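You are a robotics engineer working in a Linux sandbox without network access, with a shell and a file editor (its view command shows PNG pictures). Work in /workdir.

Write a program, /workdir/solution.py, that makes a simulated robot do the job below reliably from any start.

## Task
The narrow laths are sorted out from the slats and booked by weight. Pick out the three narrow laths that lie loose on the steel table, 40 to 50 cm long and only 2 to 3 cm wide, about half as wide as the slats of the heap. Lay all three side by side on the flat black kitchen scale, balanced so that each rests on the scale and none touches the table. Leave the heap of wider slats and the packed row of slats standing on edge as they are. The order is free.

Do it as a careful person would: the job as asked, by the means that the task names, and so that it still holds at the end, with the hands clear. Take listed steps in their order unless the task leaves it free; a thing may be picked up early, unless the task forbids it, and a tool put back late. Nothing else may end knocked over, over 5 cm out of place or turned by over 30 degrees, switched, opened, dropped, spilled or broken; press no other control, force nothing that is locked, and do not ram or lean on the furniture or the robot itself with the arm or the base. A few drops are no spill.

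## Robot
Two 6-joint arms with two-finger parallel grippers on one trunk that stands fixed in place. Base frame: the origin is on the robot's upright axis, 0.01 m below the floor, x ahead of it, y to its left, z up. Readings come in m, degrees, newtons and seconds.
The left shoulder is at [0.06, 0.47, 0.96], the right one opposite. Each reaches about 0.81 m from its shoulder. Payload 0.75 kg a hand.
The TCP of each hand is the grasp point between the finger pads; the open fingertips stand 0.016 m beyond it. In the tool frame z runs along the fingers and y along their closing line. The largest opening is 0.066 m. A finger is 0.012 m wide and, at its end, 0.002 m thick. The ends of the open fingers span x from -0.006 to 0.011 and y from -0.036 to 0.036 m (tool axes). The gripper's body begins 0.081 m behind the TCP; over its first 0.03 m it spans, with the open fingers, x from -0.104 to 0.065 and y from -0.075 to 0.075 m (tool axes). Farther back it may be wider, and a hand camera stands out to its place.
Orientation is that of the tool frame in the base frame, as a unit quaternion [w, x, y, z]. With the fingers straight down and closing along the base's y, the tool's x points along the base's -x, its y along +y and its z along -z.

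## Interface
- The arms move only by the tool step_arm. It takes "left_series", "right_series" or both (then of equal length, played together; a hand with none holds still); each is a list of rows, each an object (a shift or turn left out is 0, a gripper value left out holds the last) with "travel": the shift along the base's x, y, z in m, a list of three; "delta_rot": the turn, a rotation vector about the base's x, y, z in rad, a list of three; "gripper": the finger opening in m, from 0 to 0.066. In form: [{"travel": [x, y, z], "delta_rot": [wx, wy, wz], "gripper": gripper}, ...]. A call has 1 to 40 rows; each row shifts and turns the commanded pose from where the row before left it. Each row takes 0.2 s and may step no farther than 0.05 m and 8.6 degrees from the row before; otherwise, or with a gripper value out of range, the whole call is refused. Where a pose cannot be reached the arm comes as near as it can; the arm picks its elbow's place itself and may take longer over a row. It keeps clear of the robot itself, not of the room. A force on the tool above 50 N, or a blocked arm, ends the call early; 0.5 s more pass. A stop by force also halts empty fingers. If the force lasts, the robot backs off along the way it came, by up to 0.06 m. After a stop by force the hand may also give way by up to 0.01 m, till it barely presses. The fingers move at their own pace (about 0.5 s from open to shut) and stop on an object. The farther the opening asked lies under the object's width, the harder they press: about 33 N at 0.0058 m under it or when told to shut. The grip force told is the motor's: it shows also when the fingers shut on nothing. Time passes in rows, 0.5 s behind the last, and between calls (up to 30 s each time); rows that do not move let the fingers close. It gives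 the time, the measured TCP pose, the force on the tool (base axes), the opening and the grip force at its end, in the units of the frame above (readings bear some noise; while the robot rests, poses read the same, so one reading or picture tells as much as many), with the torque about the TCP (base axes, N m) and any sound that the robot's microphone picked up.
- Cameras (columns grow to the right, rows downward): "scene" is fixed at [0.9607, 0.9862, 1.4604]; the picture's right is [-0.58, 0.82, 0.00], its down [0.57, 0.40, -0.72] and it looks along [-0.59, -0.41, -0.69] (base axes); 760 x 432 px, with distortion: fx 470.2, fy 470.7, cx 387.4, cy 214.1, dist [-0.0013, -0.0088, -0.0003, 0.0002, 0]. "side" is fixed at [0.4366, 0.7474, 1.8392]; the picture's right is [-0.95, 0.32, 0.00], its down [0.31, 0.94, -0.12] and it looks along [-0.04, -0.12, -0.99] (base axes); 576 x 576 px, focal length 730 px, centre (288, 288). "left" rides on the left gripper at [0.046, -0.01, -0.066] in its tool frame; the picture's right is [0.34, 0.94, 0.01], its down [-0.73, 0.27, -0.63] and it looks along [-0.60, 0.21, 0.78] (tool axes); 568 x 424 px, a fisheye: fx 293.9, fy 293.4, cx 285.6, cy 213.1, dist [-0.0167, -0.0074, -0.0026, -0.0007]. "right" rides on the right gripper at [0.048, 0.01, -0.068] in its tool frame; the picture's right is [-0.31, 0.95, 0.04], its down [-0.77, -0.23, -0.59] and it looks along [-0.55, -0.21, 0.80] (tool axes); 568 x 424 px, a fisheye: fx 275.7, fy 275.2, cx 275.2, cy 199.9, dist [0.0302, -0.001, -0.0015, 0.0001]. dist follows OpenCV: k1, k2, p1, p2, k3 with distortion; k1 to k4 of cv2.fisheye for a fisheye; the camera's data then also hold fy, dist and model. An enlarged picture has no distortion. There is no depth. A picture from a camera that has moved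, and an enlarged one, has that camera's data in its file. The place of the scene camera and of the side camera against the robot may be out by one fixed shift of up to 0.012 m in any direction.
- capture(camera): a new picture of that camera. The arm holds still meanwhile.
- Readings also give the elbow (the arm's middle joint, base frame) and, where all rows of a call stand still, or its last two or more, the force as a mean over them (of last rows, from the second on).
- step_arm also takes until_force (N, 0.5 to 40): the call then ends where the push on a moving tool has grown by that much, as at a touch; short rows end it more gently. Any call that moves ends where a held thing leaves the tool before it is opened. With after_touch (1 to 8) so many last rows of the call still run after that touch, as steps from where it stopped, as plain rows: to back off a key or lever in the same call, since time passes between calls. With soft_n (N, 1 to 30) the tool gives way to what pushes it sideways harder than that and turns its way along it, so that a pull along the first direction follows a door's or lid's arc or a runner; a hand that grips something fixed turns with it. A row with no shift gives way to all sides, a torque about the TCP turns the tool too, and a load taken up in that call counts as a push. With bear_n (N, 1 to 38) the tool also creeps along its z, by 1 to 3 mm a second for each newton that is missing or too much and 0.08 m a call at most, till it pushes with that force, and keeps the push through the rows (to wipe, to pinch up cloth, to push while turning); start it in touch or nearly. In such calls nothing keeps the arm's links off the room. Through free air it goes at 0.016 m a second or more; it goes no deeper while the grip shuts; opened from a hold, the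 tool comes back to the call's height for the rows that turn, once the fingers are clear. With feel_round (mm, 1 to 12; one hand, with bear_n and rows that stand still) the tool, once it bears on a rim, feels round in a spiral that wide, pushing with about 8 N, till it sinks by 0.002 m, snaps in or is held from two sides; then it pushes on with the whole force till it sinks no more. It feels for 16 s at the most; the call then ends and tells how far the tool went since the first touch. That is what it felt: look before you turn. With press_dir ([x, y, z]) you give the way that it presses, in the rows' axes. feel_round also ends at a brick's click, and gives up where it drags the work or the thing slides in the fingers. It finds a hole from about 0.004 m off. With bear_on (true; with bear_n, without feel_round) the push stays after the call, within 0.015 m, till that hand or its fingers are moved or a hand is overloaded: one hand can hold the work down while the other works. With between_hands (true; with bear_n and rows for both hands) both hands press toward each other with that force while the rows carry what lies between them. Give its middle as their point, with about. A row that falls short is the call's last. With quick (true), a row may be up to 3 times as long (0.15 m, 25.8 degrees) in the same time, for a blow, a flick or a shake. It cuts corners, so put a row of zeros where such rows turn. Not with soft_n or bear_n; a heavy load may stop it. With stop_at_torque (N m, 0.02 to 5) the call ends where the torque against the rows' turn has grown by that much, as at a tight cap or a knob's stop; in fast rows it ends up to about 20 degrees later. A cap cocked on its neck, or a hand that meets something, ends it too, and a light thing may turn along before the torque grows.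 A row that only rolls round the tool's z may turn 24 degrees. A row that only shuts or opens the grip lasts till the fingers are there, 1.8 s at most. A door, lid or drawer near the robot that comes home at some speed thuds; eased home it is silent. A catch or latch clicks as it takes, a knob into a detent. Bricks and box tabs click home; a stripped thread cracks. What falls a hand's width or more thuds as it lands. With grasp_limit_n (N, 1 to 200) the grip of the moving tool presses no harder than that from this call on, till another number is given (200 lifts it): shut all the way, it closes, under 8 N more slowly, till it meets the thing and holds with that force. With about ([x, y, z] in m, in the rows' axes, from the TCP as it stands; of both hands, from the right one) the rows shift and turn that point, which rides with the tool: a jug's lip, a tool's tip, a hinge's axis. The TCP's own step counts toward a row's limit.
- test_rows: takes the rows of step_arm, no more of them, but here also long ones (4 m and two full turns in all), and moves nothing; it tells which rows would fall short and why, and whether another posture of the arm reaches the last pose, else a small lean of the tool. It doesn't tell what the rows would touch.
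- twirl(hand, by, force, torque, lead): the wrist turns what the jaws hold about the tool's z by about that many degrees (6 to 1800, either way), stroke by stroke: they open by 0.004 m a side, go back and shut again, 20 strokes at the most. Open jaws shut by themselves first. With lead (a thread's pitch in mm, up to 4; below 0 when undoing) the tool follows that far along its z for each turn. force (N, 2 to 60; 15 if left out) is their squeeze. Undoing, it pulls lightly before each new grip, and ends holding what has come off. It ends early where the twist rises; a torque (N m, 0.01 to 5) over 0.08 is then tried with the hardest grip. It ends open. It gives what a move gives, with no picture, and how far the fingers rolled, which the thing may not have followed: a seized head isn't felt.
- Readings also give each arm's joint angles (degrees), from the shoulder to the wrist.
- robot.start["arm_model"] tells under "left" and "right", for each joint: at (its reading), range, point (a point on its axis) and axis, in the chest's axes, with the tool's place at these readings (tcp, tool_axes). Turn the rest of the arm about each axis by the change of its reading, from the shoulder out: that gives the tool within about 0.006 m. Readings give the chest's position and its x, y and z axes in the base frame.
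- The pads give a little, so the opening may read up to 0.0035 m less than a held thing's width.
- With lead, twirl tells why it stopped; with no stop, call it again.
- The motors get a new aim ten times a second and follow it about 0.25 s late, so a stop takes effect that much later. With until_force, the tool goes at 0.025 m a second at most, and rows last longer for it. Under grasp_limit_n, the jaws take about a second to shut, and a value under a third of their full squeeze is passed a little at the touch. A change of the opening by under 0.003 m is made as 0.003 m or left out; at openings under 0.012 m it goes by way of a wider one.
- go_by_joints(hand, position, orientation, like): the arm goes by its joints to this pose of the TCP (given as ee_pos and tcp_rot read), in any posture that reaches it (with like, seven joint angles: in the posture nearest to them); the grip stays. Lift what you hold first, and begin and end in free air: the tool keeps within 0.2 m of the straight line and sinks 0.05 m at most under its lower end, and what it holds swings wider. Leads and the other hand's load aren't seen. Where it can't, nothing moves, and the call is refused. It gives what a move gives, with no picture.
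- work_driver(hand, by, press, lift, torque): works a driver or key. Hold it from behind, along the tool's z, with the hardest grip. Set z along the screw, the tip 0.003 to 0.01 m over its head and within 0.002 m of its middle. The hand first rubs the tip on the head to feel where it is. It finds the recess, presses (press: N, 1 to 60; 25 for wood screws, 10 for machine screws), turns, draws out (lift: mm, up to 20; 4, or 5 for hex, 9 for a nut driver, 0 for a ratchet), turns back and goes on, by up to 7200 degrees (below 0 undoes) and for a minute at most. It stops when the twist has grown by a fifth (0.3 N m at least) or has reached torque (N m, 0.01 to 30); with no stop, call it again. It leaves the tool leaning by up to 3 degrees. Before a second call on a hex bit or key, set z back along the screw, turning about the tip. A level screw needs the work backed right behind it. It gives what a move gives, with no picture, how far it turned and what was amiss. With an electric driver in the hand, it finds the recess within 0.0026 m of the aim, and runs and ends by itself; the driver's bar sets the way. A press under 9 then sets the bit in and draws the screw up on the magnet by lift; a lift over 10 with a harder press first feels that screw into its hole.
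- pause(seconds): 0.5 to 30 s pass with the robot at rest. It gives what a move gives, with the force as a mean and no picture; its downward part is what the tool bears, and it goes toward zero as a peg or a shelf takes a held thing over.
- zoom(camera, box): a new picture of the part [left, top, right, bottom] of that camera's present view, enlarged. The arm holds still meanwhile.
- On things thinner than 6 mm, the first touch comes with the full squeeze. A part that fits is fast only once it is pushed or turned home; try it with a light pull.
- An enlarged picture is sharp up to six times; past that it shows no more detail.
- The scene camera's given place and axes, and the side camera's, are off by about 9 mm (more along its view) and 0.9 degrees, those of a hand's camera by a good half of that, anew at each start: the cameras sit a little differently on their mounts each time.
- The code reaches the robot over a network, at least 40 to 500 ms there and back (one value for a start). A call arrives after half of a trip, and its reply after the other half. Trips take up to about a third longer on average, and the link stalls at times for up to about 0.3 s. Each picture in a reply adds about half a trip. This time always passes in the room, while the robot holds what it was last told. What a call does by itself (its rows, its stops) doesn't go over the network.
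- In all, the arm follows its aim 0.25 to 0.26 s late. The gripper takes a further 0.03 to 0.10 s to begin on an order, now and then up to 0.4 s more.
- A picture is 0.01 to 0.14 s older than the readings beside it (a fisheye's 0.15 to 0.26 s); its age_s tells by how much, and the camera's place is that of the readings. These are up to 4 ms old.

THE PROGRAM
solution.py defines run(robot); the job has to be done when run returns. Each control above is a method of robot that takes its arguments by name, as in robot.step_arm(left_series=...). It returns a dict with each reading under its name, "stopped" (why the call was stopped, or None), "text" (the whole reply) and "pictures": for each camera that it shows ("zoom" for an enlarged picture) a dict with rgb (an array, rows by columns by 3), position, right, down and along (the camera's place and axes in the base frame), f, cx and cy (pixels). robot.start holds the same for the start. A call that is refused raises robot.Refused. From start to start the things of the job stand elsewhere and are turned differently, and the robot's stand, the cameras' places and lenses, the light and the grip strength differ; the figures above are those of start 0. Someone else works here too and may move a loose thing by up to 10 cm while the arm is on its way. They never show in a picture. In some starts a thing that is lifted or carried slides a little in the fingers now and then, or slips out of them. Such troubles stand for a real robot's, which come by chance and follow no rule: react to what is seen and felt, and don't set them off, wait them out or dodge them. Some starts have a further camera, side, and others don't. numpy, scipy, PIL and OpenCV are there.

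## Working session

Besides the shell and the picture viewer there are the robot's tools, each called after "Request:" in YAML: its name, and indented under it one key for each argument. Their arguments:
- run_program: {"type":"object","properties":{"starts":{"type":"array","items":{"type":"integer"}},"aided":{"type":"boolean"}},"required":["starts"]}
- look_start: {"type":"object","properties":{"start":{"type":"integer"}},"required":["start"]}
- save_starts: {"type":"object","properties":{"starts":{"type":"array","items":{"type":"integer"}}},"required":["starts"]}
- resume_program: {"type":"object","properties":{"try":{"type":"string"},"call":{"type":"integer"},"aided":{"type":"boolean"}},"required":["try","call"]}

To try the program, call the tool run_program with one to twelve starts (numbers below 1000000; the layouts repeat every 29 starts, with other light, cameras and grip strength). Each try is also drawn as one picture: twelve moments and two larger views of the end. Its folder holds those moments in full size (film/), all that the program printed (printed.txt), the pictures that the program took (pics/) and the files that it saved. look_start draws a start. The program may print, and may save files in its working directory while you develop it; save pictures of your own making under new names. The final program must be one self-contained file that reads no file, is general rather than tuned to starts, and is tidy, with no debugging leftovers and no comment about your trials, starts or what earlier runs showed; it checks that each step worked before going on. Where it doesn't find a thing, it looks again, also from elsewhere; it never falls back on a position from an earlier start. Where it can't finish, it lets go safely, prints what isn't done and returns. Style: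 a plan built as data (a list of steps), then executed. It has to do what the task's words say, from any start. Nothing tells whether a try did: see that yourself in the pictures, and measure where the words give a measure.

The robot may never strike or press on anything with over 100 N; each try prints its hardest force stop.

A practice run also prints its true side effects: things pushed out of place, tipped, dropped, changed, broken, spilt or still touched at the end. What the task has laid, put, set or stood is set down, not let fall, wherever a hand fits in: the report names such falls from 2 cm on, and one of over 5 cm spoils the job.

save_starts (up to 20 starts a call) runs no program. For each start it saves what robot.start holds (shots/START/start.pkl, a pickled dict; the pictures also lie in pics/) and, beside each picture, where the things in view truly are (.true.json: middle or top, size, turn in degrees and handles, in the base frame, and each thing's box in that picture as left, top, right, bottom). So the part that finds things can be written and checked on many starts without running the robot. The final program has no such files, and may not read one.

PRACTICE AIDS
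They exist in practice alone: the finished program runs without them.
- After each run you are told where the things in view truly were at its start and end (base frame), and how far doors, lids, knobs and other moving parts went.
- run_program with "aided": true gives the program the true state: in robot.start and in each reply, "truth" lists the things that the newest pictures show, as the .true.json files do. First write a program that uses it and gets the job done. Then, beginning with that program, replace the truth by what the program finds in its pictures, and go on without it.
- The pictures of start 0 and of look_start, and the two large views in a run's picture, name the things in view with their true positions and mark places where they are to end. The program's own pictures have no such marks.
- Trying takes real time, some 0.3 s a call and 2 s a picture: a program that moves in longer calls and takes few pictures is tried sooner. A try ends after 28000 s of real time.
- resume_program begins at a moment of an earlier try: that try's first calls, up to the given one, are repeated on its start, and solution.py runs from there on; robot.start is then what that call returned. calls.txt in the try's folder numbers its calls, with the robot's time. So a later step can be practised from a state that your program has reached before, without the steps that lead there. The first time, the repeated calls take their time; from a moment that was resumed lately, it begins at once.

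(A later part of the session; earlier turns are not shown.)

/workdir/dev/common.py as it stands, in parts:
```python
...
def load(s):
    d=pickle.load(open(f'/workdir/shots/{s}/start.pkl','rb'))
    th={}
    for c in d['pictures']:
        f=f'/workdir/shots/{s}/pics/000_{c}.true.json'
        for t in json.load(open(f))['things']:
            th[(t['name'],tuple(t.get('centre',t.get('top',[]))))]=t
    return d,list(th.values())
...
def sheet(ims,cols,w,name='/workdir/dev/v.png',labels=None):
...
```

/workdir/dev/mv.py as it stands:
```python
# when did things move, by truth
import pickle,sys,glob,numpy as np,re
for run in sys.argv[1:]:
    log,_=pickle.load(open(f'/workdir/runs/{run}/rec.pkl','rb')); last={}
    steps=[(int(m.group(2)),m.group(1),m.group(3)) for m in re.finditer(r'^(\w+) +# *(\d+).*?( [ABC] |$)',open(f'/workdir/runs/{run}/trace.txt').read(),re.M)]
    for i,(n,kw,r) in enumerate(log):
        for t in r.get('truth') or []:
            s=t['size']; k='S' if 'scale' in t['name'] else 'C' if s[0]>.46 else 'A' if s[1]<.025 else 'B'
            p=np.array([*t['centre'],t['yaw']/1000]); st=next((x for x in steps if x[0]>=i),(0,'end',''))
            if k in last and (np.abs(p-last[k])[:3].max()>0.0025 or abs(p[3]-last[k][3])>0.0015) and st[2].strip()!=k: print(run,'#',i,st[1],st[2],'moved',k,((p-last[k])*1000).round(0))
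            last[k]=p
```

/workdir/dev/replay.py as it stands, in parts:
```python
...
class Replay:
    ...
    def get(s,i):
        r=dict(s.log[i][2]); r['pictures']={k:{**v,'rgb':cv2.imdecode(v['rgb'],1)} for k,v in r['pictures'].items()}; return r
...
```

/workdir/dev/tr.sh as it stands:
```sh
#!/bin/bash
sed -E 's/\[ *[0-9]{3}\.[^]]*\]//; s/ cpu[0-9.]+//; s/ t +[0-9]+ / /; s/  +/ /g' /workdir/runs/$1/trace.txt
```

Request:
run_program:
  starts: [69,70,71,72,74,75]
  aided: true

```text
start 69: the program ran to its end; ended at 339 s after 277 calls; force stops 0; side effects: none; picture: runs/011_start69/film.png
truly, at the start (base frame, m): narrow lath middle [0.589, 0.213, 0.794], turned -1.0 degrees; kitchen scale middle [0.613, 0.074, 0.791], turned -94.0 degrees; narrow lath middle [0.606, -0.075, 0.794], turned 2.0 degrees; narrow lath middle [0.583, -0.124, 0.791], turned 2.0 degrees; short wooden slat middle [0.405, 0.728, 0.909], turned 15.0 degrees; short wide slat middle [0.424, 0.676, 0.896], turned 15.0 degrees; stacked slat middle [0.49, 0.687, 0.86], turned 2.0 degrees; stacked slat middle [0.495, 0.706, 0.86], turned 2.0 degrees; stacked slat middle [0.481, 0.803, 0.86], turned 2.0 degrees; stacked slat middle [0.496, 0.784, 0.86], turned 2.0 degrees; stacked slat middle [0.504, 0.765, 0.86], turned 2.0 degrees; stacked slat middle [0.515, 0.727, 0.86], turned 2.0 degrees; stacked slat middle [0.493, 0.822, 0.86], turned 2.0 degrees; stacked slat middle [0.517, 0.746, 0.86], turned 2.0 degrees; stacked slat middle [0.491, 0.842, 0.86], turned 2.0 degrees; stacked slat middle [0.502, 0.629, 0.86], turned 2.0 degrees
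truly, at the end (base frame, m): narrow lath middle [0.607, 0.137, 0.811], turned -4.0 degrees; kitchen scale middle [0.613, 0.074, 0.791], turned -94.0 degrees; narrow lath middle [0.612, 0.094, 0.814], turned -5.0 degrees; narrow lath middle [0.553, 0.063, 0.809], turned -4.0 degrees; stacked slat middle [0.489, 0.431, 0.861], turned 2.0 degrees; stacked slat middle [0.479, 0.391, 0.86], turned 2.0 degrees; stacked slat middle [0.496, 0.49, 0.861], turned 2.0 degrees; stacked slat middle [0.499, 0.451, 0.861], turned 2.0 degrees; short wide slat middle [0.424, 0.676, 0.896], turned 15.0 degrees; stacked slat middle [0.5, 0.471, 0.861], turned 2.0 degrees; stacked slat middle [0.505, 0.412, 0.861], turned 2.0 degrees; stacked slat middle [0.499, 0.372, 0.861], turned 2.0 degrees; stacked slat middle [0.495, 0.352, 0.862], turned 2.0 degrees; stacked slat middle [0.519, 0.53, 0.861], turned 2.0 degrees; short wooden slat middle [0.405, 0.728, 0.909], turned 15.0 degrees; stacked slat middle [0.516, 0.55, 0.86], turned 2.0 degrees
truly, parts that move: kitchen scale tare button slides from 0 (shut) to 2 (open) mm: -0 at the start, -0 to -0 on the way, -0 at the end
NO SIDE
Setback at carry: INJECTED drop
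Not put back: the lath slipped out of the fingers
Setback at carry: INJECTED drop
Not put back: the lath slipped out of the fingers
Setback at carry: INJECTED drop
Not put back: the lath slipped out of the fingers
The three laths lie side by side on the scale.

start 70: the program ran to its end; ended at 671 s after 471 calls; force stops 1, the hardest at 65 N; side effects: scale was pushed out of place; picture: runs/011_start70/film.png
truly, at the start (base frame, m): narrow lath middle [0.568, 0.125, 0.79], turned 10.0 degrees; kitchen scale middle [0.57, -0.036, 0.788], turned -89.0 degrees; narrow lath middle [0.558, -0.164, 0.791], turned -4.0 degrees; narrow lath middle [0.53, -0.225, 0.788], turned -1.0 degrees; short wooden slat middle [0.39, 0.634, 0.906], turned 12.0 degrees; short wide slat middle [0.407, 0.581, 0.893], turned 12.0 degrees; stacked slat middle [0.47, 0.705, 0.857], turned -1.0 degrees; stacked slat middle [0.484, 0.686, 0.857], turned -1.0 degrees; stacked slat middle [0.483, 0.724, 0.857], turned -1.0 degrees; stacked slat middle [0.491, 0.666, 0.857], turned -1.0 degrees; stacked slat middle [0.481, 0.744, 0.857], turned -1.0 degrees; stacked slat middle [0.48, 0.608, 0.857], turned -1.0 degrees; stacked slat middle [0.473, 0.589, 0.857], turned -1.0 degrees; stacked slat middle [0.503, 0.647, 0.857], turned -1.0 degrees; stacked slat middle [0.5, 0.628, 0.857], turned -1.0 degrees; stacked slat middle [0.504, 0.569, 0.857], turned -1.0 degrees
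truly, at the end (base frame, m): narrow lath middle [0.536, -0.027, 0.808], turned 16.0 degrees; kitchen scale middle [0.56, -0.087, 0.788], turned -76.0 degrees; narrow lath middle [0.549, -0.063, 0.811], turned 13.0 degrees; narrow lath middle [0.551, -0.107, 0.806], turned 15.0 degrees; short wide slat middle [0.407, 0.581, 0.893], turned 12.0 degrees; short wooden slat middle [0.39, 0.634, 0.906], turned 12.0 degrees; stacked slat middle [0.479, 0.491, 0.857], turned -1.0 degrees; stacked slat middle [0.471, 0.393, 0.858], turned -1.0 degrees; stacked slat middle [0.485, 0.511, 0.857], turned -1.0 degrees; stacked slat middle [0.474, 0.373, 0.858], turned -1.0 degrees; stacked slat middle [0.494, 0.451, 0.857], turned -1.0 degrees; stacked slat middle [0.483, 0.531, 0.857], turned -1.0 degrees; stacked slat middle [0.496, 0.431, 0.858], turned -1.0 degrees; stacked slat middle [0.472, 0.353, 0.858], turned -1.0 degrees; stacked slat middle [0.462, 0.334, 0.858], turned -1.0 degrees; stacked slat middle [0.509, 0.471, 0.857], turned -1.0 degrees
truly, parts that move: kitchen scale tare button slides from 0 (shut) to 2 (open) mm: -0 at the start, -0 to 0.7 on the way, -0 at the end
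Setback at carry: INJECTED drop
Not put back: the lath met something above its place
Setback at carry: INJECTED drop
Not put back: the lath slipped out of the fingers
Setback at carry: INJECTED drop
Not put back: the lath met something above its place
Setback at lower: the lath met something above its place
Not put back: the lath met something above its place
The three laths lie side by side on the scale.

start 71: the program ran to its end; ended at 312 s after 252 calls; force stops 0; side effects: none; picture: runs/011_start71/film.png
truly, at the start (base frame, m): narrow lath middle [0.573, 0.235, 0.786], turned -1.0 degrees; kitchen scale middle [0.596, 0.083, 0.784], turned -81.0 degrees; narrow lath middle [0.579, -0.04, 0.786], turned 4.0 degrees; narrow lath middle [0.564, -0.1, 0.784], turned 4.0 degrees; stacked slat middle [0.481, 0.355, 0.853], turned 4.0 degrees; wood splinter middle [0.477, 0.175, 0.776], turned -110.0 degrees; stacked slat middle [0.455, 0.372, 0.854], turned 4.0 degrees; wood crumb middle [0.438, 0.092, 0.776], turned -52.0 degrees; stacked slat middle [0.458, 0.391, 0.853], turned 4.0 degrees; stacked slat middle [0.437, 0.41, 0.853], turned 4.0 degrees; wood crumb middle [0.455, 0.051, 0.776], turned -104.0 degrees; stacked slat middle [0.483, 0.355, 0.801], turned 4.0 degrees; stacked slat middle [0.488, 0.374, 0.801], turned 4.0 degrees; stacked slat middle [0.463, 0.432, 0.853], turned 4.0 degrees; stacked slat middle [0.476, 0.393, 0.801], turned 4.0 degrees; stacked slat middle [0.455, 0.411, 0.801], turned 4.0 degrees
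truly, at the end (base frame, m): narrow lath middle [0.583, 0.143, 0.804], turned 8.0 degrees; kitchen scale middle [0.596, 0.083, 0.784], turned -81.0 degrees; narrow lath middle [0.597, 0.105, 0.807], turned 9.0 degrees; narrow lath middle [0.539, 0.058, 0.802], turned 9.0 degrees; stacked slat middle [0.446, 0.451, 0.853], turned 4.0 degrees; stacked slat middle [0.437, 0.41, 0.853], turned 4.0 degrees; stacked slat middle [0.454, 0.471, 0.854], turned 4.0 degrees; stacked slat middle [0.454, 0.491, 0.854], turned 4.0 degrees; stacked slat middle [0.45, 0.51, 0.854], turned 4.0 degrees; stacked slat middle [0.463, 0.432, 0.853], turned 4.0 degrees; stacked slat middle [0.458, 0.391, 0.853], turned 4.0 degrees; stacked slat middle [0.455, 0.372, 0.854], turned 4.0 degrees; stacked slat middle [0.471, 0.551, 0.853], turned 4.0 degrees; short wide slat middle [0.369, 0.692, 0.889], turned 17.0 degrees; stacked slat middle [0.485, 0.532, 0.853], turned 4.0 degrees; stacked slat middle [0.467, 0.571, 0.853], turned 4.0 degrees
truly, parts that move: kitchen scale tare button slides from 0 (shut) to 2 (open) mm: -0 at the start, -0 to -0 on the way, -0 at the end
NO SIDE
Setback at carry: INJECTED drop
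Not put back: the lath slipped out of the fingers
Setback at carry: INJECTED drop
Not put back: the lath slipped out of the fingers
The three laths lie side by side on the scale.

start 72: the program ran to its end; ended at 303 s after 244 calls; force stops 0; side effects: none; picture: runs/011_start72/film.png
truly, at the start (base frame, m): narrow lath middle [0.608, 0.224, 0.784], turned -7.0 degrees; kitchen scale middle [0.619, 0.077, 0.782], turned -90.0 degrees; narrow lath middle [0.595, -0.063, 0.784], turned 2.0 degrees; narrow lath middle [0.584, -0.11, 0.782], turned 1.0 degrees; stacked slat middle [0.5, 0.367, 0.852], turned 1.0 degrees; stacked slat middle [0.525, 0.349, 0.851], turned 1.0 degrees; stacked slat middle [0.504, 0.387, 0.852], turned 1.0 degrees; stacked slat middle [0.485, 0.406, 0.851], turned 1.0 degrees; wood splinter middle [0.532, 0.171, 0.775], turned -81.0 degrees; stacked slat middle [0.528, 0.349, 0.799], turned 1.0 degrees; stacked slat middle [0.511, 0.427, 0.851], turned 1.0 degrees; wood crumb middle [0.485, 0.079, 0.775], turned -118.0 degrees; stacked slat middle [0.534, 0.368, 0.799], turned 1.0 degrees; stacked slat middle [0.495, 0.446, 0.852], turned 1.0 degrees; stacked slat middle [0.523, 0.387, 0.799], turned 1.0 degrees; stacked slat middle [0.502, 0.407, 0.799], turned 1.0 degrees
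truly, at the end (base frame, m): narrow lath middle [0.609, 0.146, 0.802], turned -1.0 degrees; kitchen scale middle [0.619, 0.077, 0.782], turned -90.0 degrees; narrow lath middle [0.619, 0.102, 0.802], turned 0.0 degrees; narrow lath middle [0.557, 0.06, 0.8], turned 0.0 degrees; stacked slat middle [0.485, 0.406, 0.851], turned 1.0 degrees; stacked slat middle [0.495, 0.446, 0.852], turned 1.0 degrees; stacked slat middle [0.505, 0.466, 0.852], turned 1.0 degrees; stacked slat middle [0.502, 0.505, 0.852], turned 1.0 degrees; stacked slat middle [0.506, 0.486, 0.852], turned 1.0 degrees; stacked slat middle [0.511, 0.427, 0.851], turned 1.0 degrees; stacked slat middle [0.504, 0.387, 0.852], turned 1.0 degrees; short wide slat middle [0.432, 0.691, 0.887], turned 14.0 degrees; stacked slat middle [0.5, 0.367, 0.852], turned 1.0 degrees; stacked slat middle [0.526, 0.545, 0.851], turned 1.0 degrees; stacked slat middle [0.523, 0.565, 0.851], turned 1.0 degrees; stacked slat middle [0.539, 0.525, 0.851], turned 1.0 degrees
truly, parts that move: kitchen scale tare button slides from 0 (shut) to 2 (open) mm: -0 at the start, -0 to 1.2 on the way, -0 at the end
NO SIDE
Setback at carry: INJECTED drop
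Not put back: the lath slipped out of the fingers
The three laths lie side by side on the scale.

start 74: the program ran to its end; ended at 410 s after 341 calls; force stops 0; side effects: crumb was pushed out of place; picture: runs/011_start74/film.png
truly, at the start (base frame, m): narrow lath middle [0.56, 0.222, 0.798], turned 17.0 degrees; kitchen scale middle [0.592, 0.062, 0.796], turned -99.0 degrees; narrow lath middle [0.563, -0.078, 0.798], turned 1.0 degrees; narrow lath middle [0.542, -0.127, 0.796], turned 2.0 degrees; stacked slat middle [0.456, 0.35, 0.866], turned 2.0 degrees; stacked slat middle [0.481, 0.332, 0.865], turned 2.0 degrees; kitchen scale tare button middle [0.499, 0.021, 0.806], slid to -0.0 (shut 0.0, open 0.002); stacked slat middle [0.46, 0.37, 0.866], turned 2.0 degrees; stacked slat middle [0.44, 0.389, 0.865], turned 2.0 degrees; wood crumb middle [0.428, 0.078, 0.789], turned -113.0 degrees; stacked slat middle [0.484, 0.332, 0.813], turned 2.0 degrees; stacked slat middle [0.467, 0.41, 0.865], turned 2.0 degrees; wood splinter middle [0.484, 0.145, 0.789], turned -46.0 degrees; stacked slat middle [0.451, 0.43, 0.866], turned 2.0 degrees; wood crumb middle [0.452, 0.093, 0.789], turned -47.0 degrees; stacked slat middle [0.49, 0.351, 0.813], turned 2.0 degrees
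truly, at the end (base frame, m): narrow lath middle [0.566, 0.135, 0.816], turned -9.0 degrees; kitchen scale middle [0.592, 0.062, 0.796], turned -99.0 degrees; narrow lath middle [0.539, 0.099, 0.816], turned -9.0 degrees; narrow lath middle [0.539, 0.053, 0.814], turned -11.0 degrees; stacked slat middle [0.451, 0.43, 0.866], turned 2.0 degrees; stacked slat middle [0.458, 0.489, 0.866], turned 2.0 degrees; stacked slat middle [0.462, 0.469, 0.866], turned 2.0 degrees; stacked slat middle [0.46, 0.45, 0.866], turned 2.0 degrees; stacked slat middle [0.44, 0.389, 0.865], turned 2.0 degrees; stacked slat middle [0.467, 0.41, 0.865], turned 2.0 degrees; short wide slat middle [0.387, 0.674, 0.901], turned 14.0 degrees; stacked slat middle [0.481, 0.528, 0.865], turned 2.0 degrees; stacked slat middle [0.46, 0.37, 0.866], turned 2.0 degrees; stacked slat middle [0.478, 0.548, 0.865], turned 2.0 degrees; stacked slat middle [0.456, 0.35, 0.866], turned 2.0 degrees; stacked slat middle [0.494, 0.509, 0.865], turned 2.0 degrees
truly, parts that move: kitchen scale tare button slides from 0 (shut) to 2 (open) mm: -0 at the start, -0 to -0 on the way, -0 at the end
NO SIDE
Setback at carry: INJECTED drop
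Not put back: the lath slipped out of the fingers
Setback at carry: INJECTED drop
Not put back: the lath slipped out of the fingers
Setback at carry: INJECTED drop
Not put back: the lath slipped out of the fingers
Setback at hover: the place is no longer free
The three laths lie side by side on the scale.

start 75: the program ran to its end; ended at 402 s after 350 calls; force stops 0; side effects: none; picture: runs/011_start75/film.png
truly, at the start (base frame, m): narrow lath middle [0.563, 0.172, 0.799], turned -8.0 degrees; kitchen scale middle [0.569, 0.027, 0.798], turned -93.0 degrees; narrow lath middle [0.54, -0.1, 0.8], turned 3.0 degrees; narrow lath middle [0.516, -0.166, 0.797], turned -2.0 degrees; wood crumb middle [0.383, -0.006, 0.79], turned -93.0 degrees; stacked slat middle [0.481, 0.295, 0.867], turned -2.0 degrees; stacked slat middle [0.457, 0.315, 0.868], turned -2.0 degrees; kitchen scale tare button middle [0.481, -0.024, 0.808], slid to -0.0 (shut 0.0, open 0.002); wood splinter middle [0.506, 0.132, 0.79], turned -63.0 degrees; stacked slat middle [0.462, 0.334, 0.867], turned -2.0 degrees; stacked slat middle [0.444, 0.355, 0.867], turned -2.0 degrees; stacked slat middle [0.484, 0.295, 0.815], turned -2.0 degrees; stacked slat middle [0.491, 0.314, 0.815], turned -2.0 degrees; stacked slat middle [0.471, 0.374, 0.867], turned -2.0 degrees; stacked slat middle [0.481, 0.334, 0.815], turned -2.0 degrees; stacked slat middle [0.457, 0.395, 0.867], turned -2.0 degrees
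truly, at the end (base frame, m): narrow lath middle [0.573, 0.092, 0.817], turned -5.0 degrees; kitchen scale middle [0.569, 0.027, 0.798], turned -93.0 degrees; narrow lath middle [0.551, 0.051, 0.818], turned -4.0 degrees; narrow lath middle [0.508, 0.012, 0.815], turned -3.0 degrees; short wide slat middle [0.406, 0.643, 0.903], turned 11.0 degrees; stacked slat middle [0.467, 0.453, 0.867], turned -2.0 degrees; stacked slat middle [0.47, 0.434, 0.868], turned -2.0 degrees; stacked slat middle [0.457, 0.395, 0.867], turned -2.0 degrees; stacked slat middle [0.467, 0.414, 0.867], turned -2.0 degrees; short wooden slat middle [0.391, 0.696, 0.916], turned 11.0 degrees; stacked slat middle [0.444, 0.355, 0.867], turned -2.0 degrees; stacked slat middle [0.493, 0.491, 0.867], turned -2.0 degrees; stacked slat middle [0.477, 0.552, 0.867], turned -2.0 degrees; stacked slat middle [0.491, 0.512, 0.867], turned -2.0 degrees; stacked slat middle [0.471, 0.374, 0.867], turned -2.0 degrees; stacked slat middle [0.505, 0.471, 0.866], turned -2.0 degrees
truly, parts that move: kitchen scale tare button slides from 0 (shut) to 2 (open) mm: -0 at the start, -0 to 1 on the way, -0 at the end
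Setback at carry: INJECTED drop
Not put back: the lath met something above its place
Setback at carry: INJECTED drop
Not put back: the lath slipped out of the fingers
Setback at carry: INJECTED drop
Not put back: the left arm was stopped: stopped in row 3 (left hand): the held thing left the tool; the commanded pose is now the measured one
The three laths lie side by side on the scale.
```

```bash
cd /workdir/dev; bash tr.sh 011_start70 | grep -vE '^(hover|grip)' | cut -c1-120 | head -90; python mv.py 011_start70 | cut -c1-100 | head -20
```

```text
survey # 19 F24 tab+2
 A ( 2 161 1 9.1) p-0.0 r 1.0 TRUE ( 1 161 1 9.0) tilt 0
 B ( -15 -129 -1 -5.0) p-0.2 r-1.6 TRUE ( -14 -128 1 -5.0) tilt 0
 C ( -44 -189 0 -2.3) p 0.0 r-2.2 TRUE ( -43 -188 1 -2.0) tilt 0
 PLAN A left d0.04 p35 r -2 ( -10 64 18 0.0)
 PLAN B right d0.04 p35 r 2 ( -20 25 18 0.0)
 PLAN C right d0.01 p25 r 0 ( -50 -17 18 0.0)
straddle # 33 F27 l r0.508 z 20 w45.8 tab+3 A ( 2 161 1 9.1) p-0.1 r 0.9 TRUE ( 1 161 1 9.0) tilt 0
lift # 40 F10 l r0.512 z 54 w21.3 tab+4 A ( 2 159 35 8.0) p-0.1 r-2.3 TRUE ( 2 160 36 8.0) tilt 1
carry # 49 F27 l r0.562 z 59 w21.3 tab+3 A ( -10 61 39 -0.4) p 0.0 r-2.2 TRUE ( -9 61 40 0.0) tilt 2
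lower # 51 F11 l r0.558 z 37 w21.3 tab+3 A ( -10 61 39 -0.4) p 0.0 r-2.2 TRUE ( -8 65 20 1.0) tilt 2
release # 59 F10 l r0.570 z121 w66.0 tab+3 A ( -8 65 18 0.2) p-0.0 r-0.4 TRUE ( -8 65 19 1.0) tilt 0
straddle # 74 F 7 r r0.460 z 21 w47.1 tab+3 B ( -15 -129 -1 -4.9) p-0.1 r-3.4 TRUE ( -14 -128 1 -5.0) tilt 0
lift # 80 F10 r r0.464 z 57 w27.6 tab+3 B ( -13 -128 35 -4.3) p 0.2 r 1.4 TRUE ( -12 -128 37 -4.0) tilt 3
carry # 85 F19 r r0.488 z 60 w27.3 tab+3 B ( -13 -128 35 -4.3) p 0.2 r 1.4 TRUE ( -47 -48 20 -2.0) tilt 1
Setback at carry: INJECTED drop
Not put back: the lath met something above its place
recover # 99 F33 r r0.468 z100 w66.0 tab+3 B ( -8 -126 -0 -5.0) p 0.0 r 0.0 TRUE ( -9 -131 1 -5.0) tilt 0
survey #117 F23 tab+2
 A ( -7 65 18 0.3) p-0.0 r-0.1 TRUE ( -8 65 19 1.0) tilt 0
 B ( -10 -132 -1 -4.9) p-0.1 r-2.5 TRUE ( -9 -131 1 -5.0) tilt 0
 C ( -43 -190 -0 -2.1) p-0.0 r-4.3 TRUE ( -43 -188 1 -2.0) tilt 0
 PLAN B right d0.04 p35 r 2 ( -20 25 18 0.0)
 PLAN C right d0.01 p25 r 0 ( -50 -17 18 0.0)
straddle #130 F20 r r0.463 z 21 w51.0 tab+2 B ( -10 -132 -1 -5.0) p-0.0 r-3.1 TRUE ( -9 -131 1 -5.0) tilt 0
lift #137 F13 r r0.465 z 59 w28.1 tab+2 B ( -9 -128 37 -1.1) p 0.6 r 0.1 TRUE ( -8 -127 39 -1.0) tilt 2
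carry #140 F19 r r0.437 z 64 w 0.0 tab+2 B ( -9 -128 37 -1.1) p 0.6 r 0.1 TRUE ( -39 -104 3 0.0) tilt 90
Setback at carry: INJECTED drop
Not put back: the lath slipped out of the fingers
recover #144 F14 r r0.456 z147 w66.0 tab+2 B ( -39 -124 -0 -0.6) p 0.0 r 0.0 TRUE ( -39 -104 3 0.0) tilt 90
 GONE B [(0.56, 9), (0.64, 33), (0.52, 21), (0.57, 58), (0.4, 62), (0.52, 85)]
survey #162 F22 tab+2
 A ( -7 65 19 0.2) p-0.0 r 0.1 TRUE ( -8 64 19 0.0) tilt 0
 C ( -43 -190 -1 -2.1) p-0.0 r-4.1 TRUE ( -43 -189 1 -2.0) tilt 0
 A ( -39 -105 -0 -0.1) p-0.1 r-1.2 TRUE ( -8 64 19 0.0) tilt 0
 PLAN A right d0.04 p35 r 2 ( -20 22 18 0.0)
 PLAN C right d0.01 p25 r 0 ( -50 -17 18 0.0)
straddle #177 F23 r r0.451 z 28 w29.9 tab+2 A ( -39 -105 0 -0.2) p 0.0 r-2.1 TRUE ( -8 65 19 1.0) tilt 0
lift #184 F10 r r0.455 z 62 w21.8 tab+2 A ( -42 -107 35 -0.4) p 0.2 r-1.5 TRUE ( -8 65 19 1.0) tilt 0
carry #190 F20 r r0.516 z 63 w21.6 tab+2 A ( -42 -107 35 -0.4) p 0.2 r-1.5 TRUE ( -8 65 19 1.0) tilt 0
Setback at carry: INJECTED drop
Not put back: the lath met something above its place
recover #204 F26 r r0.456 z109 w65.5 tab+2 A ( -35 -103 -0 -0.1) p 0.0 r 0.0 TRUE ( -7 64 19 0.0) tilt 0
survey #241 F25 tab-1
survey #276 F24 tab+1
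survey #311 F24 tab-6
 C ( -50 -161 2 -2.7) p-0.1 r-2.6 TRUE ( -47 -187 1 -3.0) tilt 0
 A ( -38 -74 16 0.0) p-0.1 r-0.6 TRUE ( -7 64 19 0.0) tilt 0
 PLAN A right d0.01 p35 r 2 ( -30 22 18 0.0)
 PLAN C right d0.01 p15 r 2 ( -60 -17 18 0.0)
straddle #325 F23 r r0.487 z 44 w44.5 tab-6 A ( -38 -74 16 -0.3) p-0.1 r-0.4 TRUE ( -8 64 19 0.0) tilt 0
lift #332 F21 r r0.487 z 63 w21.8 tab-6 A ( -38 -75 32 0.5) p 0.1 r 3.5 TRUE ( -9 63 19 1.0) tilt 0
carry #341 F26 r r0.563 z 68 w21.8 tab-6 A ( -28 23 38 0.3) p-1.6 r 3.6 TRUE ( -9 63 19 1.0) tilt 0
lower #345 F24 r r0.566 z 64 w21.8 tab-6 A ( -28 23 38 0.3) p-1.6 r 3.6 TRUE ( -9 63 19 1.0) tilt 0
Setback at lower: the lath met something above its place
Not put back: the lath met something above its place
 STOPPED stopped in row 2 (right hand): the force on the tool passed its limit at 65 N (the readings are from after the 
recover #359 F41 r r0.510 z136 w65.8 tab-6 A ( -32 -74 18 -0.4) p 0.0 r 0.0 TRUE ( -9 64 19 2.0) tilt 0
 SCALE MOVED ( -2 -15 0 11.8)
survey #374 F23 tab-4
 C ( -67 -127 1 -15.2) p-0.2 r-2.7 TRUE ( -62 -127 1 -15.0) tilt 0
 A ( -30 -49 21 -13.5) p 0.0 r 1.6 TRUE ( -9 64 19 2.0) tilt 0
 A ( -11 64 19 1.2) p-0.2 r-0.5 TRUE ( -9 64 19 2.0) tilt 0
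 PLAN A right d0.01 p25 r 0 ( -10 22 18 0.0)
 PLAN C right d0.02 p15 r 0 ( -20 -17 18 0.0)
straddle #388 F21 r r0.510 z 40 w45.8 tab-2 A ( -36 -46 21 -13.8) p-0.3 r 1.0 TRUE ( -9 64 19 2.0) tilt 0
lift #395 F12 r r0.513 z 56 w21.6 tab-2 A ( -33 -46 41 -13.8) p 0.2 r 3.5 TRUE ( -8 64 19 1.0) tilt 0
carry #403 F24 r r0.555 z 55 w21.6 tab-2 A ( -8 22 40 0.0) p-0.6 r-2.7 TRUE ( -8 64 19 1.0) tilt 0
lower #406 F18 r r0.548 z 41 w21.6 tab-2 A ( -8 22 40 0.0) p-0.6 r-2.7 TRUE ( -8 64 19 1.0) tilt 0
release #414 F12 r r0.563 z118 w65.8 tab-1 A ( -7 22 20 0.5) p-0.1 r 1.6 TRUE ( -9 64 19 2.0) tilt 0
straddle #428 F 7 r r0.470 z 21 w41.6 tab+1 C ( -65 -127 1 -15.3) p-0.5 r-3.0 TRUE ( -62 -127 1 -15.0) tilt 0
lift #434 F10 r r0.475 z 57 w27.3 tab+1 C ( -71 -128 34 -15.6) p 1.0 r-2.2 TRUE ( -65 -129 34 -15.0) tilt 1
carry #445 F23 r r0.547 z 60 w27.3 tab+1 C ( -18 -18 38 0.1) p 0.2 r 2.6 TRUE ( -14 -18 35 1.0) tilt 2
lower #448 F23 r r0.547 z 42 w27.3 tab+1 C ( -18 -18 38 0.1) p 0.2 r 2.6 TRUE ( -13 -16 19 1.0) tilt 1
release #456 F 9 r r0.563 z119 w66.0 tab+1 C ( -17 -18 20 0.4) p-0.2 r-0.6 TRUE ( -14 -17 19 1.0) tilt 0
survey #471 F22 tab+2
 C ( -19 -18 19 0.4) p-0.3 r-4.8 TRUE ( -14 -17 19 1.0) tilt 0
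 A ( -4 25 21 -1.2) p-0.1 r-0.5 TRUE ( -9 64 19 2.0) tilt 0
 A ( -11 64 20 1.1) p-0.5 r-0.0 TRUE ( -9 64 19 2.0) tilt 0
The three laths lie side by side on the scale.
011_start70 # 179 lift  A  moved B [-4.  0. 25.  0.]
011_start70 # 180 lift  A  moved B [ 3.  0. 11. -1.]
011_start70 # 185 carry  A  moved B [-13.  -3.   5.   0.]
011_start70 # 186 carry  A  moved B [ 4. 32. -3.  0.]
011_start70 # 187 carry  A  moved B [ 6. 33.  0.  0.]
011_start70 # 188 carry  A  moved B [ 2. 32. -2.  1.]
011_start70 # 189 carry  A  moved B [  0.   0. -18.   0.]
011_start70 # 192 recover  A  moved B [-15.   0.   1.   0.]
011_start70 # 193 recover  A  moved B [  0. -30.   2.   0.]
011_start70 # 194 recover  A  moved B [  1. -33.   1.   0.]
011_start70 # 195 recover  A  moved B [  2. -31.   2.   0.]
011_start70 # 196 recover  A  moved B [14.  0. -1.  0.]
011_start70 # 197 recover  A  moved B [  5.   1. -22.   0.]
011_start70 # 326 grip  A  moved S [-2. -3.  0.  1.]
011_start70 # 326 grip  A  moved B [0. 5. 0. 2.]
011_start70 # 327 lift  A  moved B [-1. -6. 11. -1.]
011_start70 # 328 lift  A  moved B [ 1. -1.  8.  0.]
011_start70 # 333 carry  A  moved B [-16.  -2.   5.   0.]
011_start70 # 334 carry  A  moved B [ 2. 33. -1.  0.]
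011_start70 # 335 carry  A  moved B [ 2. 33.  1.  0.]
```

```bash
cd /workdir; ls shots | wc -l; python - <<'E'
import json,glob,numpy as np
DEG=np.pi/180
for s in range(0,29):
    T={}
    for f in glob.glob(f'/workdir/shots/{s}/pics/*.true.json'):
        d=json.load(open(f)); d=d if isinstance(d,list) else d.get('things',d)
        for t in d: T[(t['name'],tuple(t.get('centre',[0])))]=t
    if s==0:
        from collections import Counter; print(Counter(k[0] for k in T)); print([ (t['name'],t['size']) for t in T.values() if 'crumb' in t['name'] or 'splinter' in t['name']])
    sc=[t for t in T.values() if t['name']=='kitchen scale'][0]; y=(sc['yaw']+90)*DEG; R=np.array([[np.cos(y),-np.sin(y)],[np.sin(y),np.cos(y)]])
    L=[t for t in T.values() if t['name']=='narrow lath']; out=[]
    for t in T.values():
        if 'crumb' in t['name'] or 'splinter' in t['name']:
            p=(np.array(t['centre'][:2])-sc['centre'][:2])@R; best=None
            for l in L:
                a=((l['yaw']+90)%180-90)*DEG; q=(np.array(t['centre'][:2])-l['centre'][:2])@np.array([[np.cos(a),-np.sin(a)],[np.sin(a),np.cos(a)]])
                if best is None or abs(q[1])<abs(best[1]): best=q
            out.append('%s(%d,%d)'%(t['name'][5],*(p*100).round())+('*[%d,%d]'%tuple((best*1000).round()) if abs(best[1])<0.04 and -0.13<best[0]<0.06 else ''))
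    print(s,' '.join(out))
E
```

```text
40
Counter({'narrow lath': 3, 'stacked slat': 2, 'kitchen scale': 1, 'wood crumb': 1, 'kitchen scale tare button': 1, 'wood splinter': 1})
[('wood crumb', [0.009, 0.006, 0.003]), ('wood splinter', [0.012, 0.006, 0.003])]
0 c(-20,6) s(-12,12)
1 
2 c(-18,-1) s(-6,9)
3 c(-16,-1) c(-15,-3) s(-1,10)
4 c(-16,4) s(-5,11)
5 
6 c(-15,1) c(-12,1)
7 c(-18,2) s(-13,10)
8 
9 s(-13,5)
10 
11 s(-11,8)
12 s(-1,11)
13 
14 c(-13,0) s(-9,9) c(-15,-3)
15 s(-5,13)
16 s(-12,7)
17 c(-18,-4) s(-7,10)
18 c(-17,-4) c(-16,0) s(-7,10)
19 c(-14,-4) c(-19,5) s(-11,10) s(17,0)
20 c(-14,5)
21 c(-16,4) s(-5,10)
22 
23 c(-14,-3) c(-17,3) s(-9,10) c(2,-10)
24 
25 s(-12,8) c(-16,-3) c(-14,-2)
26 
27 s(-3,9)
28 c(-19,-4) s(-3,10)
```

```bash
cd /workdir/dev; bash tr.sh 011_start74 | grep -vE '^(hover|grip|lower|straddle|lift)' | cut -c1-110 | head -70; cat > t35.py <<'E'
from replay import *
rb=Replay(sys.argv[1]); Z=[i for i,c in enumerate(rb.log) if c[0]=='zoom' and c[1]['camera']=='scene']
W=[min(Z,key=lambda z:abs(z-int(w))) for w in sys.argv[2].split(',')]
sheet([rb.get(i)['pictures']['zoom']['rgb'] for i in W],2,800,labels=[str(w) for w in W])
E
python t35.py 011_start74 $(grep -E '^survey' ../runs/011_start74/trace.txt | sed -E 's/survey *# *([0-9]+).*/\1/' | paste -sd,)
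```

```text
NO SIDE
survey # 15 F22 tab-4
 A ( -58 154 1 26.3) p 0.1 r 0.9 TRUE ( -57 153 1 26.0) tilt 0
 B ( -9 -143 1 9.9) p-0.1 r 0.1 TRUE ( -7 -143 0 10.0) tilt 0
 C ( -22 -195 -1 10.3) p-0.3 r-1.2 TRUE ( -20 -194 1 11.0) tilt 0
 PLAN A left d0.02 p10 r 0 ( -50 65 18 0.0)
 PLAN B right d0.06 p15 r 0 (-109 -128 0 2.9)
 PLAN B left d0.04 p30 r -2 ( -50 26 18 0.0)
 PLAN C right d0.03 p10 r 0 (-102 -135 0 -3.7)
 PLAN C left d0.05 p30 r -2 ( -60 -16 18 0.0)
carry # 35 F21 l r0.537 z 60 w 0.0 tab-1 A ( -61 150 32 25.5) p-0.6 r-0.7 TRUE ( -54 146 2 11.0) tilt 180
Setback at carry: INJECTED drop
Not put back: the lath slipped out of the fingers
recover # 39 F 9 l r0.556 z138 w65.9 tab-1 A ( -52 91 16 8.1) p 4.6 r 0.0 TRUE ( -54 146 2 11.0) tilt 180
 GONE A [(0.02, 58), (0.0, 17), (0.16, 62), (0.04, 27), (0.07, 88)]
survey # 55 F22 tab-1
 B ( -9 -143 1 10.1) p-0.2 r-0.4 TRUE ( -7 -143 0 10.0) tilt 0
 C ( -22 -195 -1 10.5) p-0.5 r-1.7 TRUE ( -20 -194 1 11.0) tilt 0
 A ( -56 146 1 10.6) p-0.2 r 0.4 TRUE ( -54 146 2 11.0) tilt 180
 PLAN B right d0.05 p15 r 0 (-109 -128 0 3.1)
 PLAN B left d0.04 p30 r -2 ( -60 26 17 0.0)
 PLAN C right d0.03 p10 r 0 (-102 -135 0 -3.5)
 PLAN C left d0.05 p30 r 0 ( -60 -16 17 0.0)
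 PLAN A left d0.02 p10 r 0 ( -50 65 17 0.0)
carry # 81 F29 r r0.526 z 39 w27.4 tab-1 B (-111 -128 20 3.1) p 0.2 r 0.1 TRUE (-108 -129 21 4.0) tilt 1
release # 90 F10 r r0.540 z105 w65.9 tab-2 B (-108 -127 0 3.3) p-0.1 r-0.3 TRUE (-105 -127 0 4.0) tilt 0
carry #116 F27 l r0.494 z 72 w 0.0 tab-2 B (-108 -127 35 3.5) p 0.2 r-1.3 TRUE (-105 -127 0 4.0) tilt 0
Setback at carry: INJECTED drop
Not put back: the lath slipped out of the fingers
recover #120 F15 l r0.514 z158 w65.9 tab-2 B ( -68 -7 17 0.5) p 0.0 r-0.0 TRUE (-105 -127 0 4.0) tilt 0
survey #133 F22 tab-0
 B ( -69 -7 18 -1.1) p-0.4 r 0.1 TRUE ( -67 -8 18 -1.0) tilt 0
 C ( -22 -195 -1 10.4) p-0.5 r-1.2 TRUE ( -20 -194 1 11.0) tilt 0
 A ( -55 147 1 10.5) p-0.6 r 0.3 TRUE ( -54 146 2 11.0) tilt 180
 PLAN B left d0.02 p15 r 0 ( -60 26 17 0.0)
 PLAN C right d0.04 p10 r 0 (-102 -135 0 -3.6)
 PLAN C left d0.05 p30 r 0 ( -60 -16 17 0.0)
 PLAN A left d0.02 p10 r 0 ( -50 65 17 0.0)
carry #153 F27 l r0.542 z 61 w 0.0 tab-0 B ( -70 -6 35 -0.8) p 0.2 r 0.6 TRUE ( -67 -8 18 -1.0) tilt 0
Setback at carry: INJECTED drop
Not put back: the lath slipped out of the fingers
recover #157 F23 l r0.564 z143 w65.9 tab-0 B ( -57 25 17 0.1) p 0.0 r 0.0 TRUE ( -55 23 18 -1.0) tilt 0
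survey #170 F23 tab+0
 B ( -58 23 18 -1.6) p-0.4 r 0.4 TRUE ( -55 23 18 -1.0) tilt 0
 C ( -26 -196 -1 10.4) p-0.5 r-1.2 TRUE ( -20 -194 1 11.0) tilt 0
 A ( -56 147 1 10.5) p-0.7 r 0.5 TRUE ( -54 146 2 11.0) tilt 180
 PLAN C right d0.03 p10 r 0 (-106 -136 0 -3.6)
 PLAN C left d0.05 p25 r -2 ( -60 -16 17 -1.5)
 PLAN A left d0.01 p10 r 0 ( -50 65 17 0.0)
carry #195 F26 r r0.553 z 39 w27.4 tab+0 C (-107 -134 21 -3.7) p 0.2 r-0.3 TRUE (-129 -133 20 -3.0) tilt 1
release #204 F10 r r0.564 z 99 w65.9 tab+0 C (-105 -136 -0 -3.6) p-0.1 r-0.2 TRUE (-129 -133 20 -3.0) tilt 1
carry #234 F27 l r0.506 z 59 w27.4 tab+0 C ( -60 -16 36 -1.2) p-0.6 r-1.6 TRUE ( -73 -17 43 -1.0) tilt 2
release #244 F10 l r0.520 z122 w65.9 tab+0 C ( -60 -17 18 -2.2) p-0.2 r-0.1 TRUE ( -73 -17 43 -1.0) tilt 2
Setback at hover: the place is no longer free
recover #250 F 0 l r0.519 z 93 w65.9 tab+0 A ( -56 146 1 10.6) p-0.7 r 0.0 TRUE ( -54 146 2 11.0) tilt 180
survey #263 F22 tab+0
 B ( -57 33 18 -5.2) p-0.4 r 0.5 TRUE ( -55 33 18 -5.0) tilt 0
 C ( -59 -17 17 -2.0) p-0.3 r-0.2 TRUE ( -51 -17 18 -2.0) tilt 0
 A ( -55 147 1 10.7) p-0.7 r 0.1 TRUE ( -54 146 2 11.0) tilt 180
 PLAN B left d0.02 p10 r 0 ( -60 30 17 0.0)
 PLAN A left d0.02 p10 r 0 ( -40 70 17 0.0)
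carry #283 F14 l r0.552 z 56 w27.4 tab+0 B ( -61 28 36 -0.1) p 0.1 r 0.8 TRUE ( -55 33 18 -5.0) tilt 0
release #293 F22 l r0.568 z123 w65.9 tab+0 B ( -60 29 18 -0.1) p-0.3 r 0.3 TRUE ( -55 33 18 -5.0) tilt 0
carry #319 F23 l r0.552 z 57 w21.3 tab+1 A ( -39 69 37 0.1) p-0.0 r 1.1 TRUE ( -36 68 36 0.0) tilt 180
release #328 F12 l r0.563 z117 w65.9 tab+1 A ( -40 69 18 -0.4) p-0.2 r 0.5 TRUE ( -37 68 18 0.0) tilt 180
survey #341 F24 tab+1
 B ( -60 29 17 -0.0) p-0.4 r 0.3 TRUE ( -58 28 18 0.0) tilt 0
 C ( -59 -17 17 -2.0) p-0.4 r-0.0 TRUE ( -51 -17 18 -2.0) tilt 0
 A ( -39 69 18 -0.3) p-0.3 r 1.2 TRUE ( -37 68 18 0.0) tilt 180
The three laths lie side by side on the scale.
```

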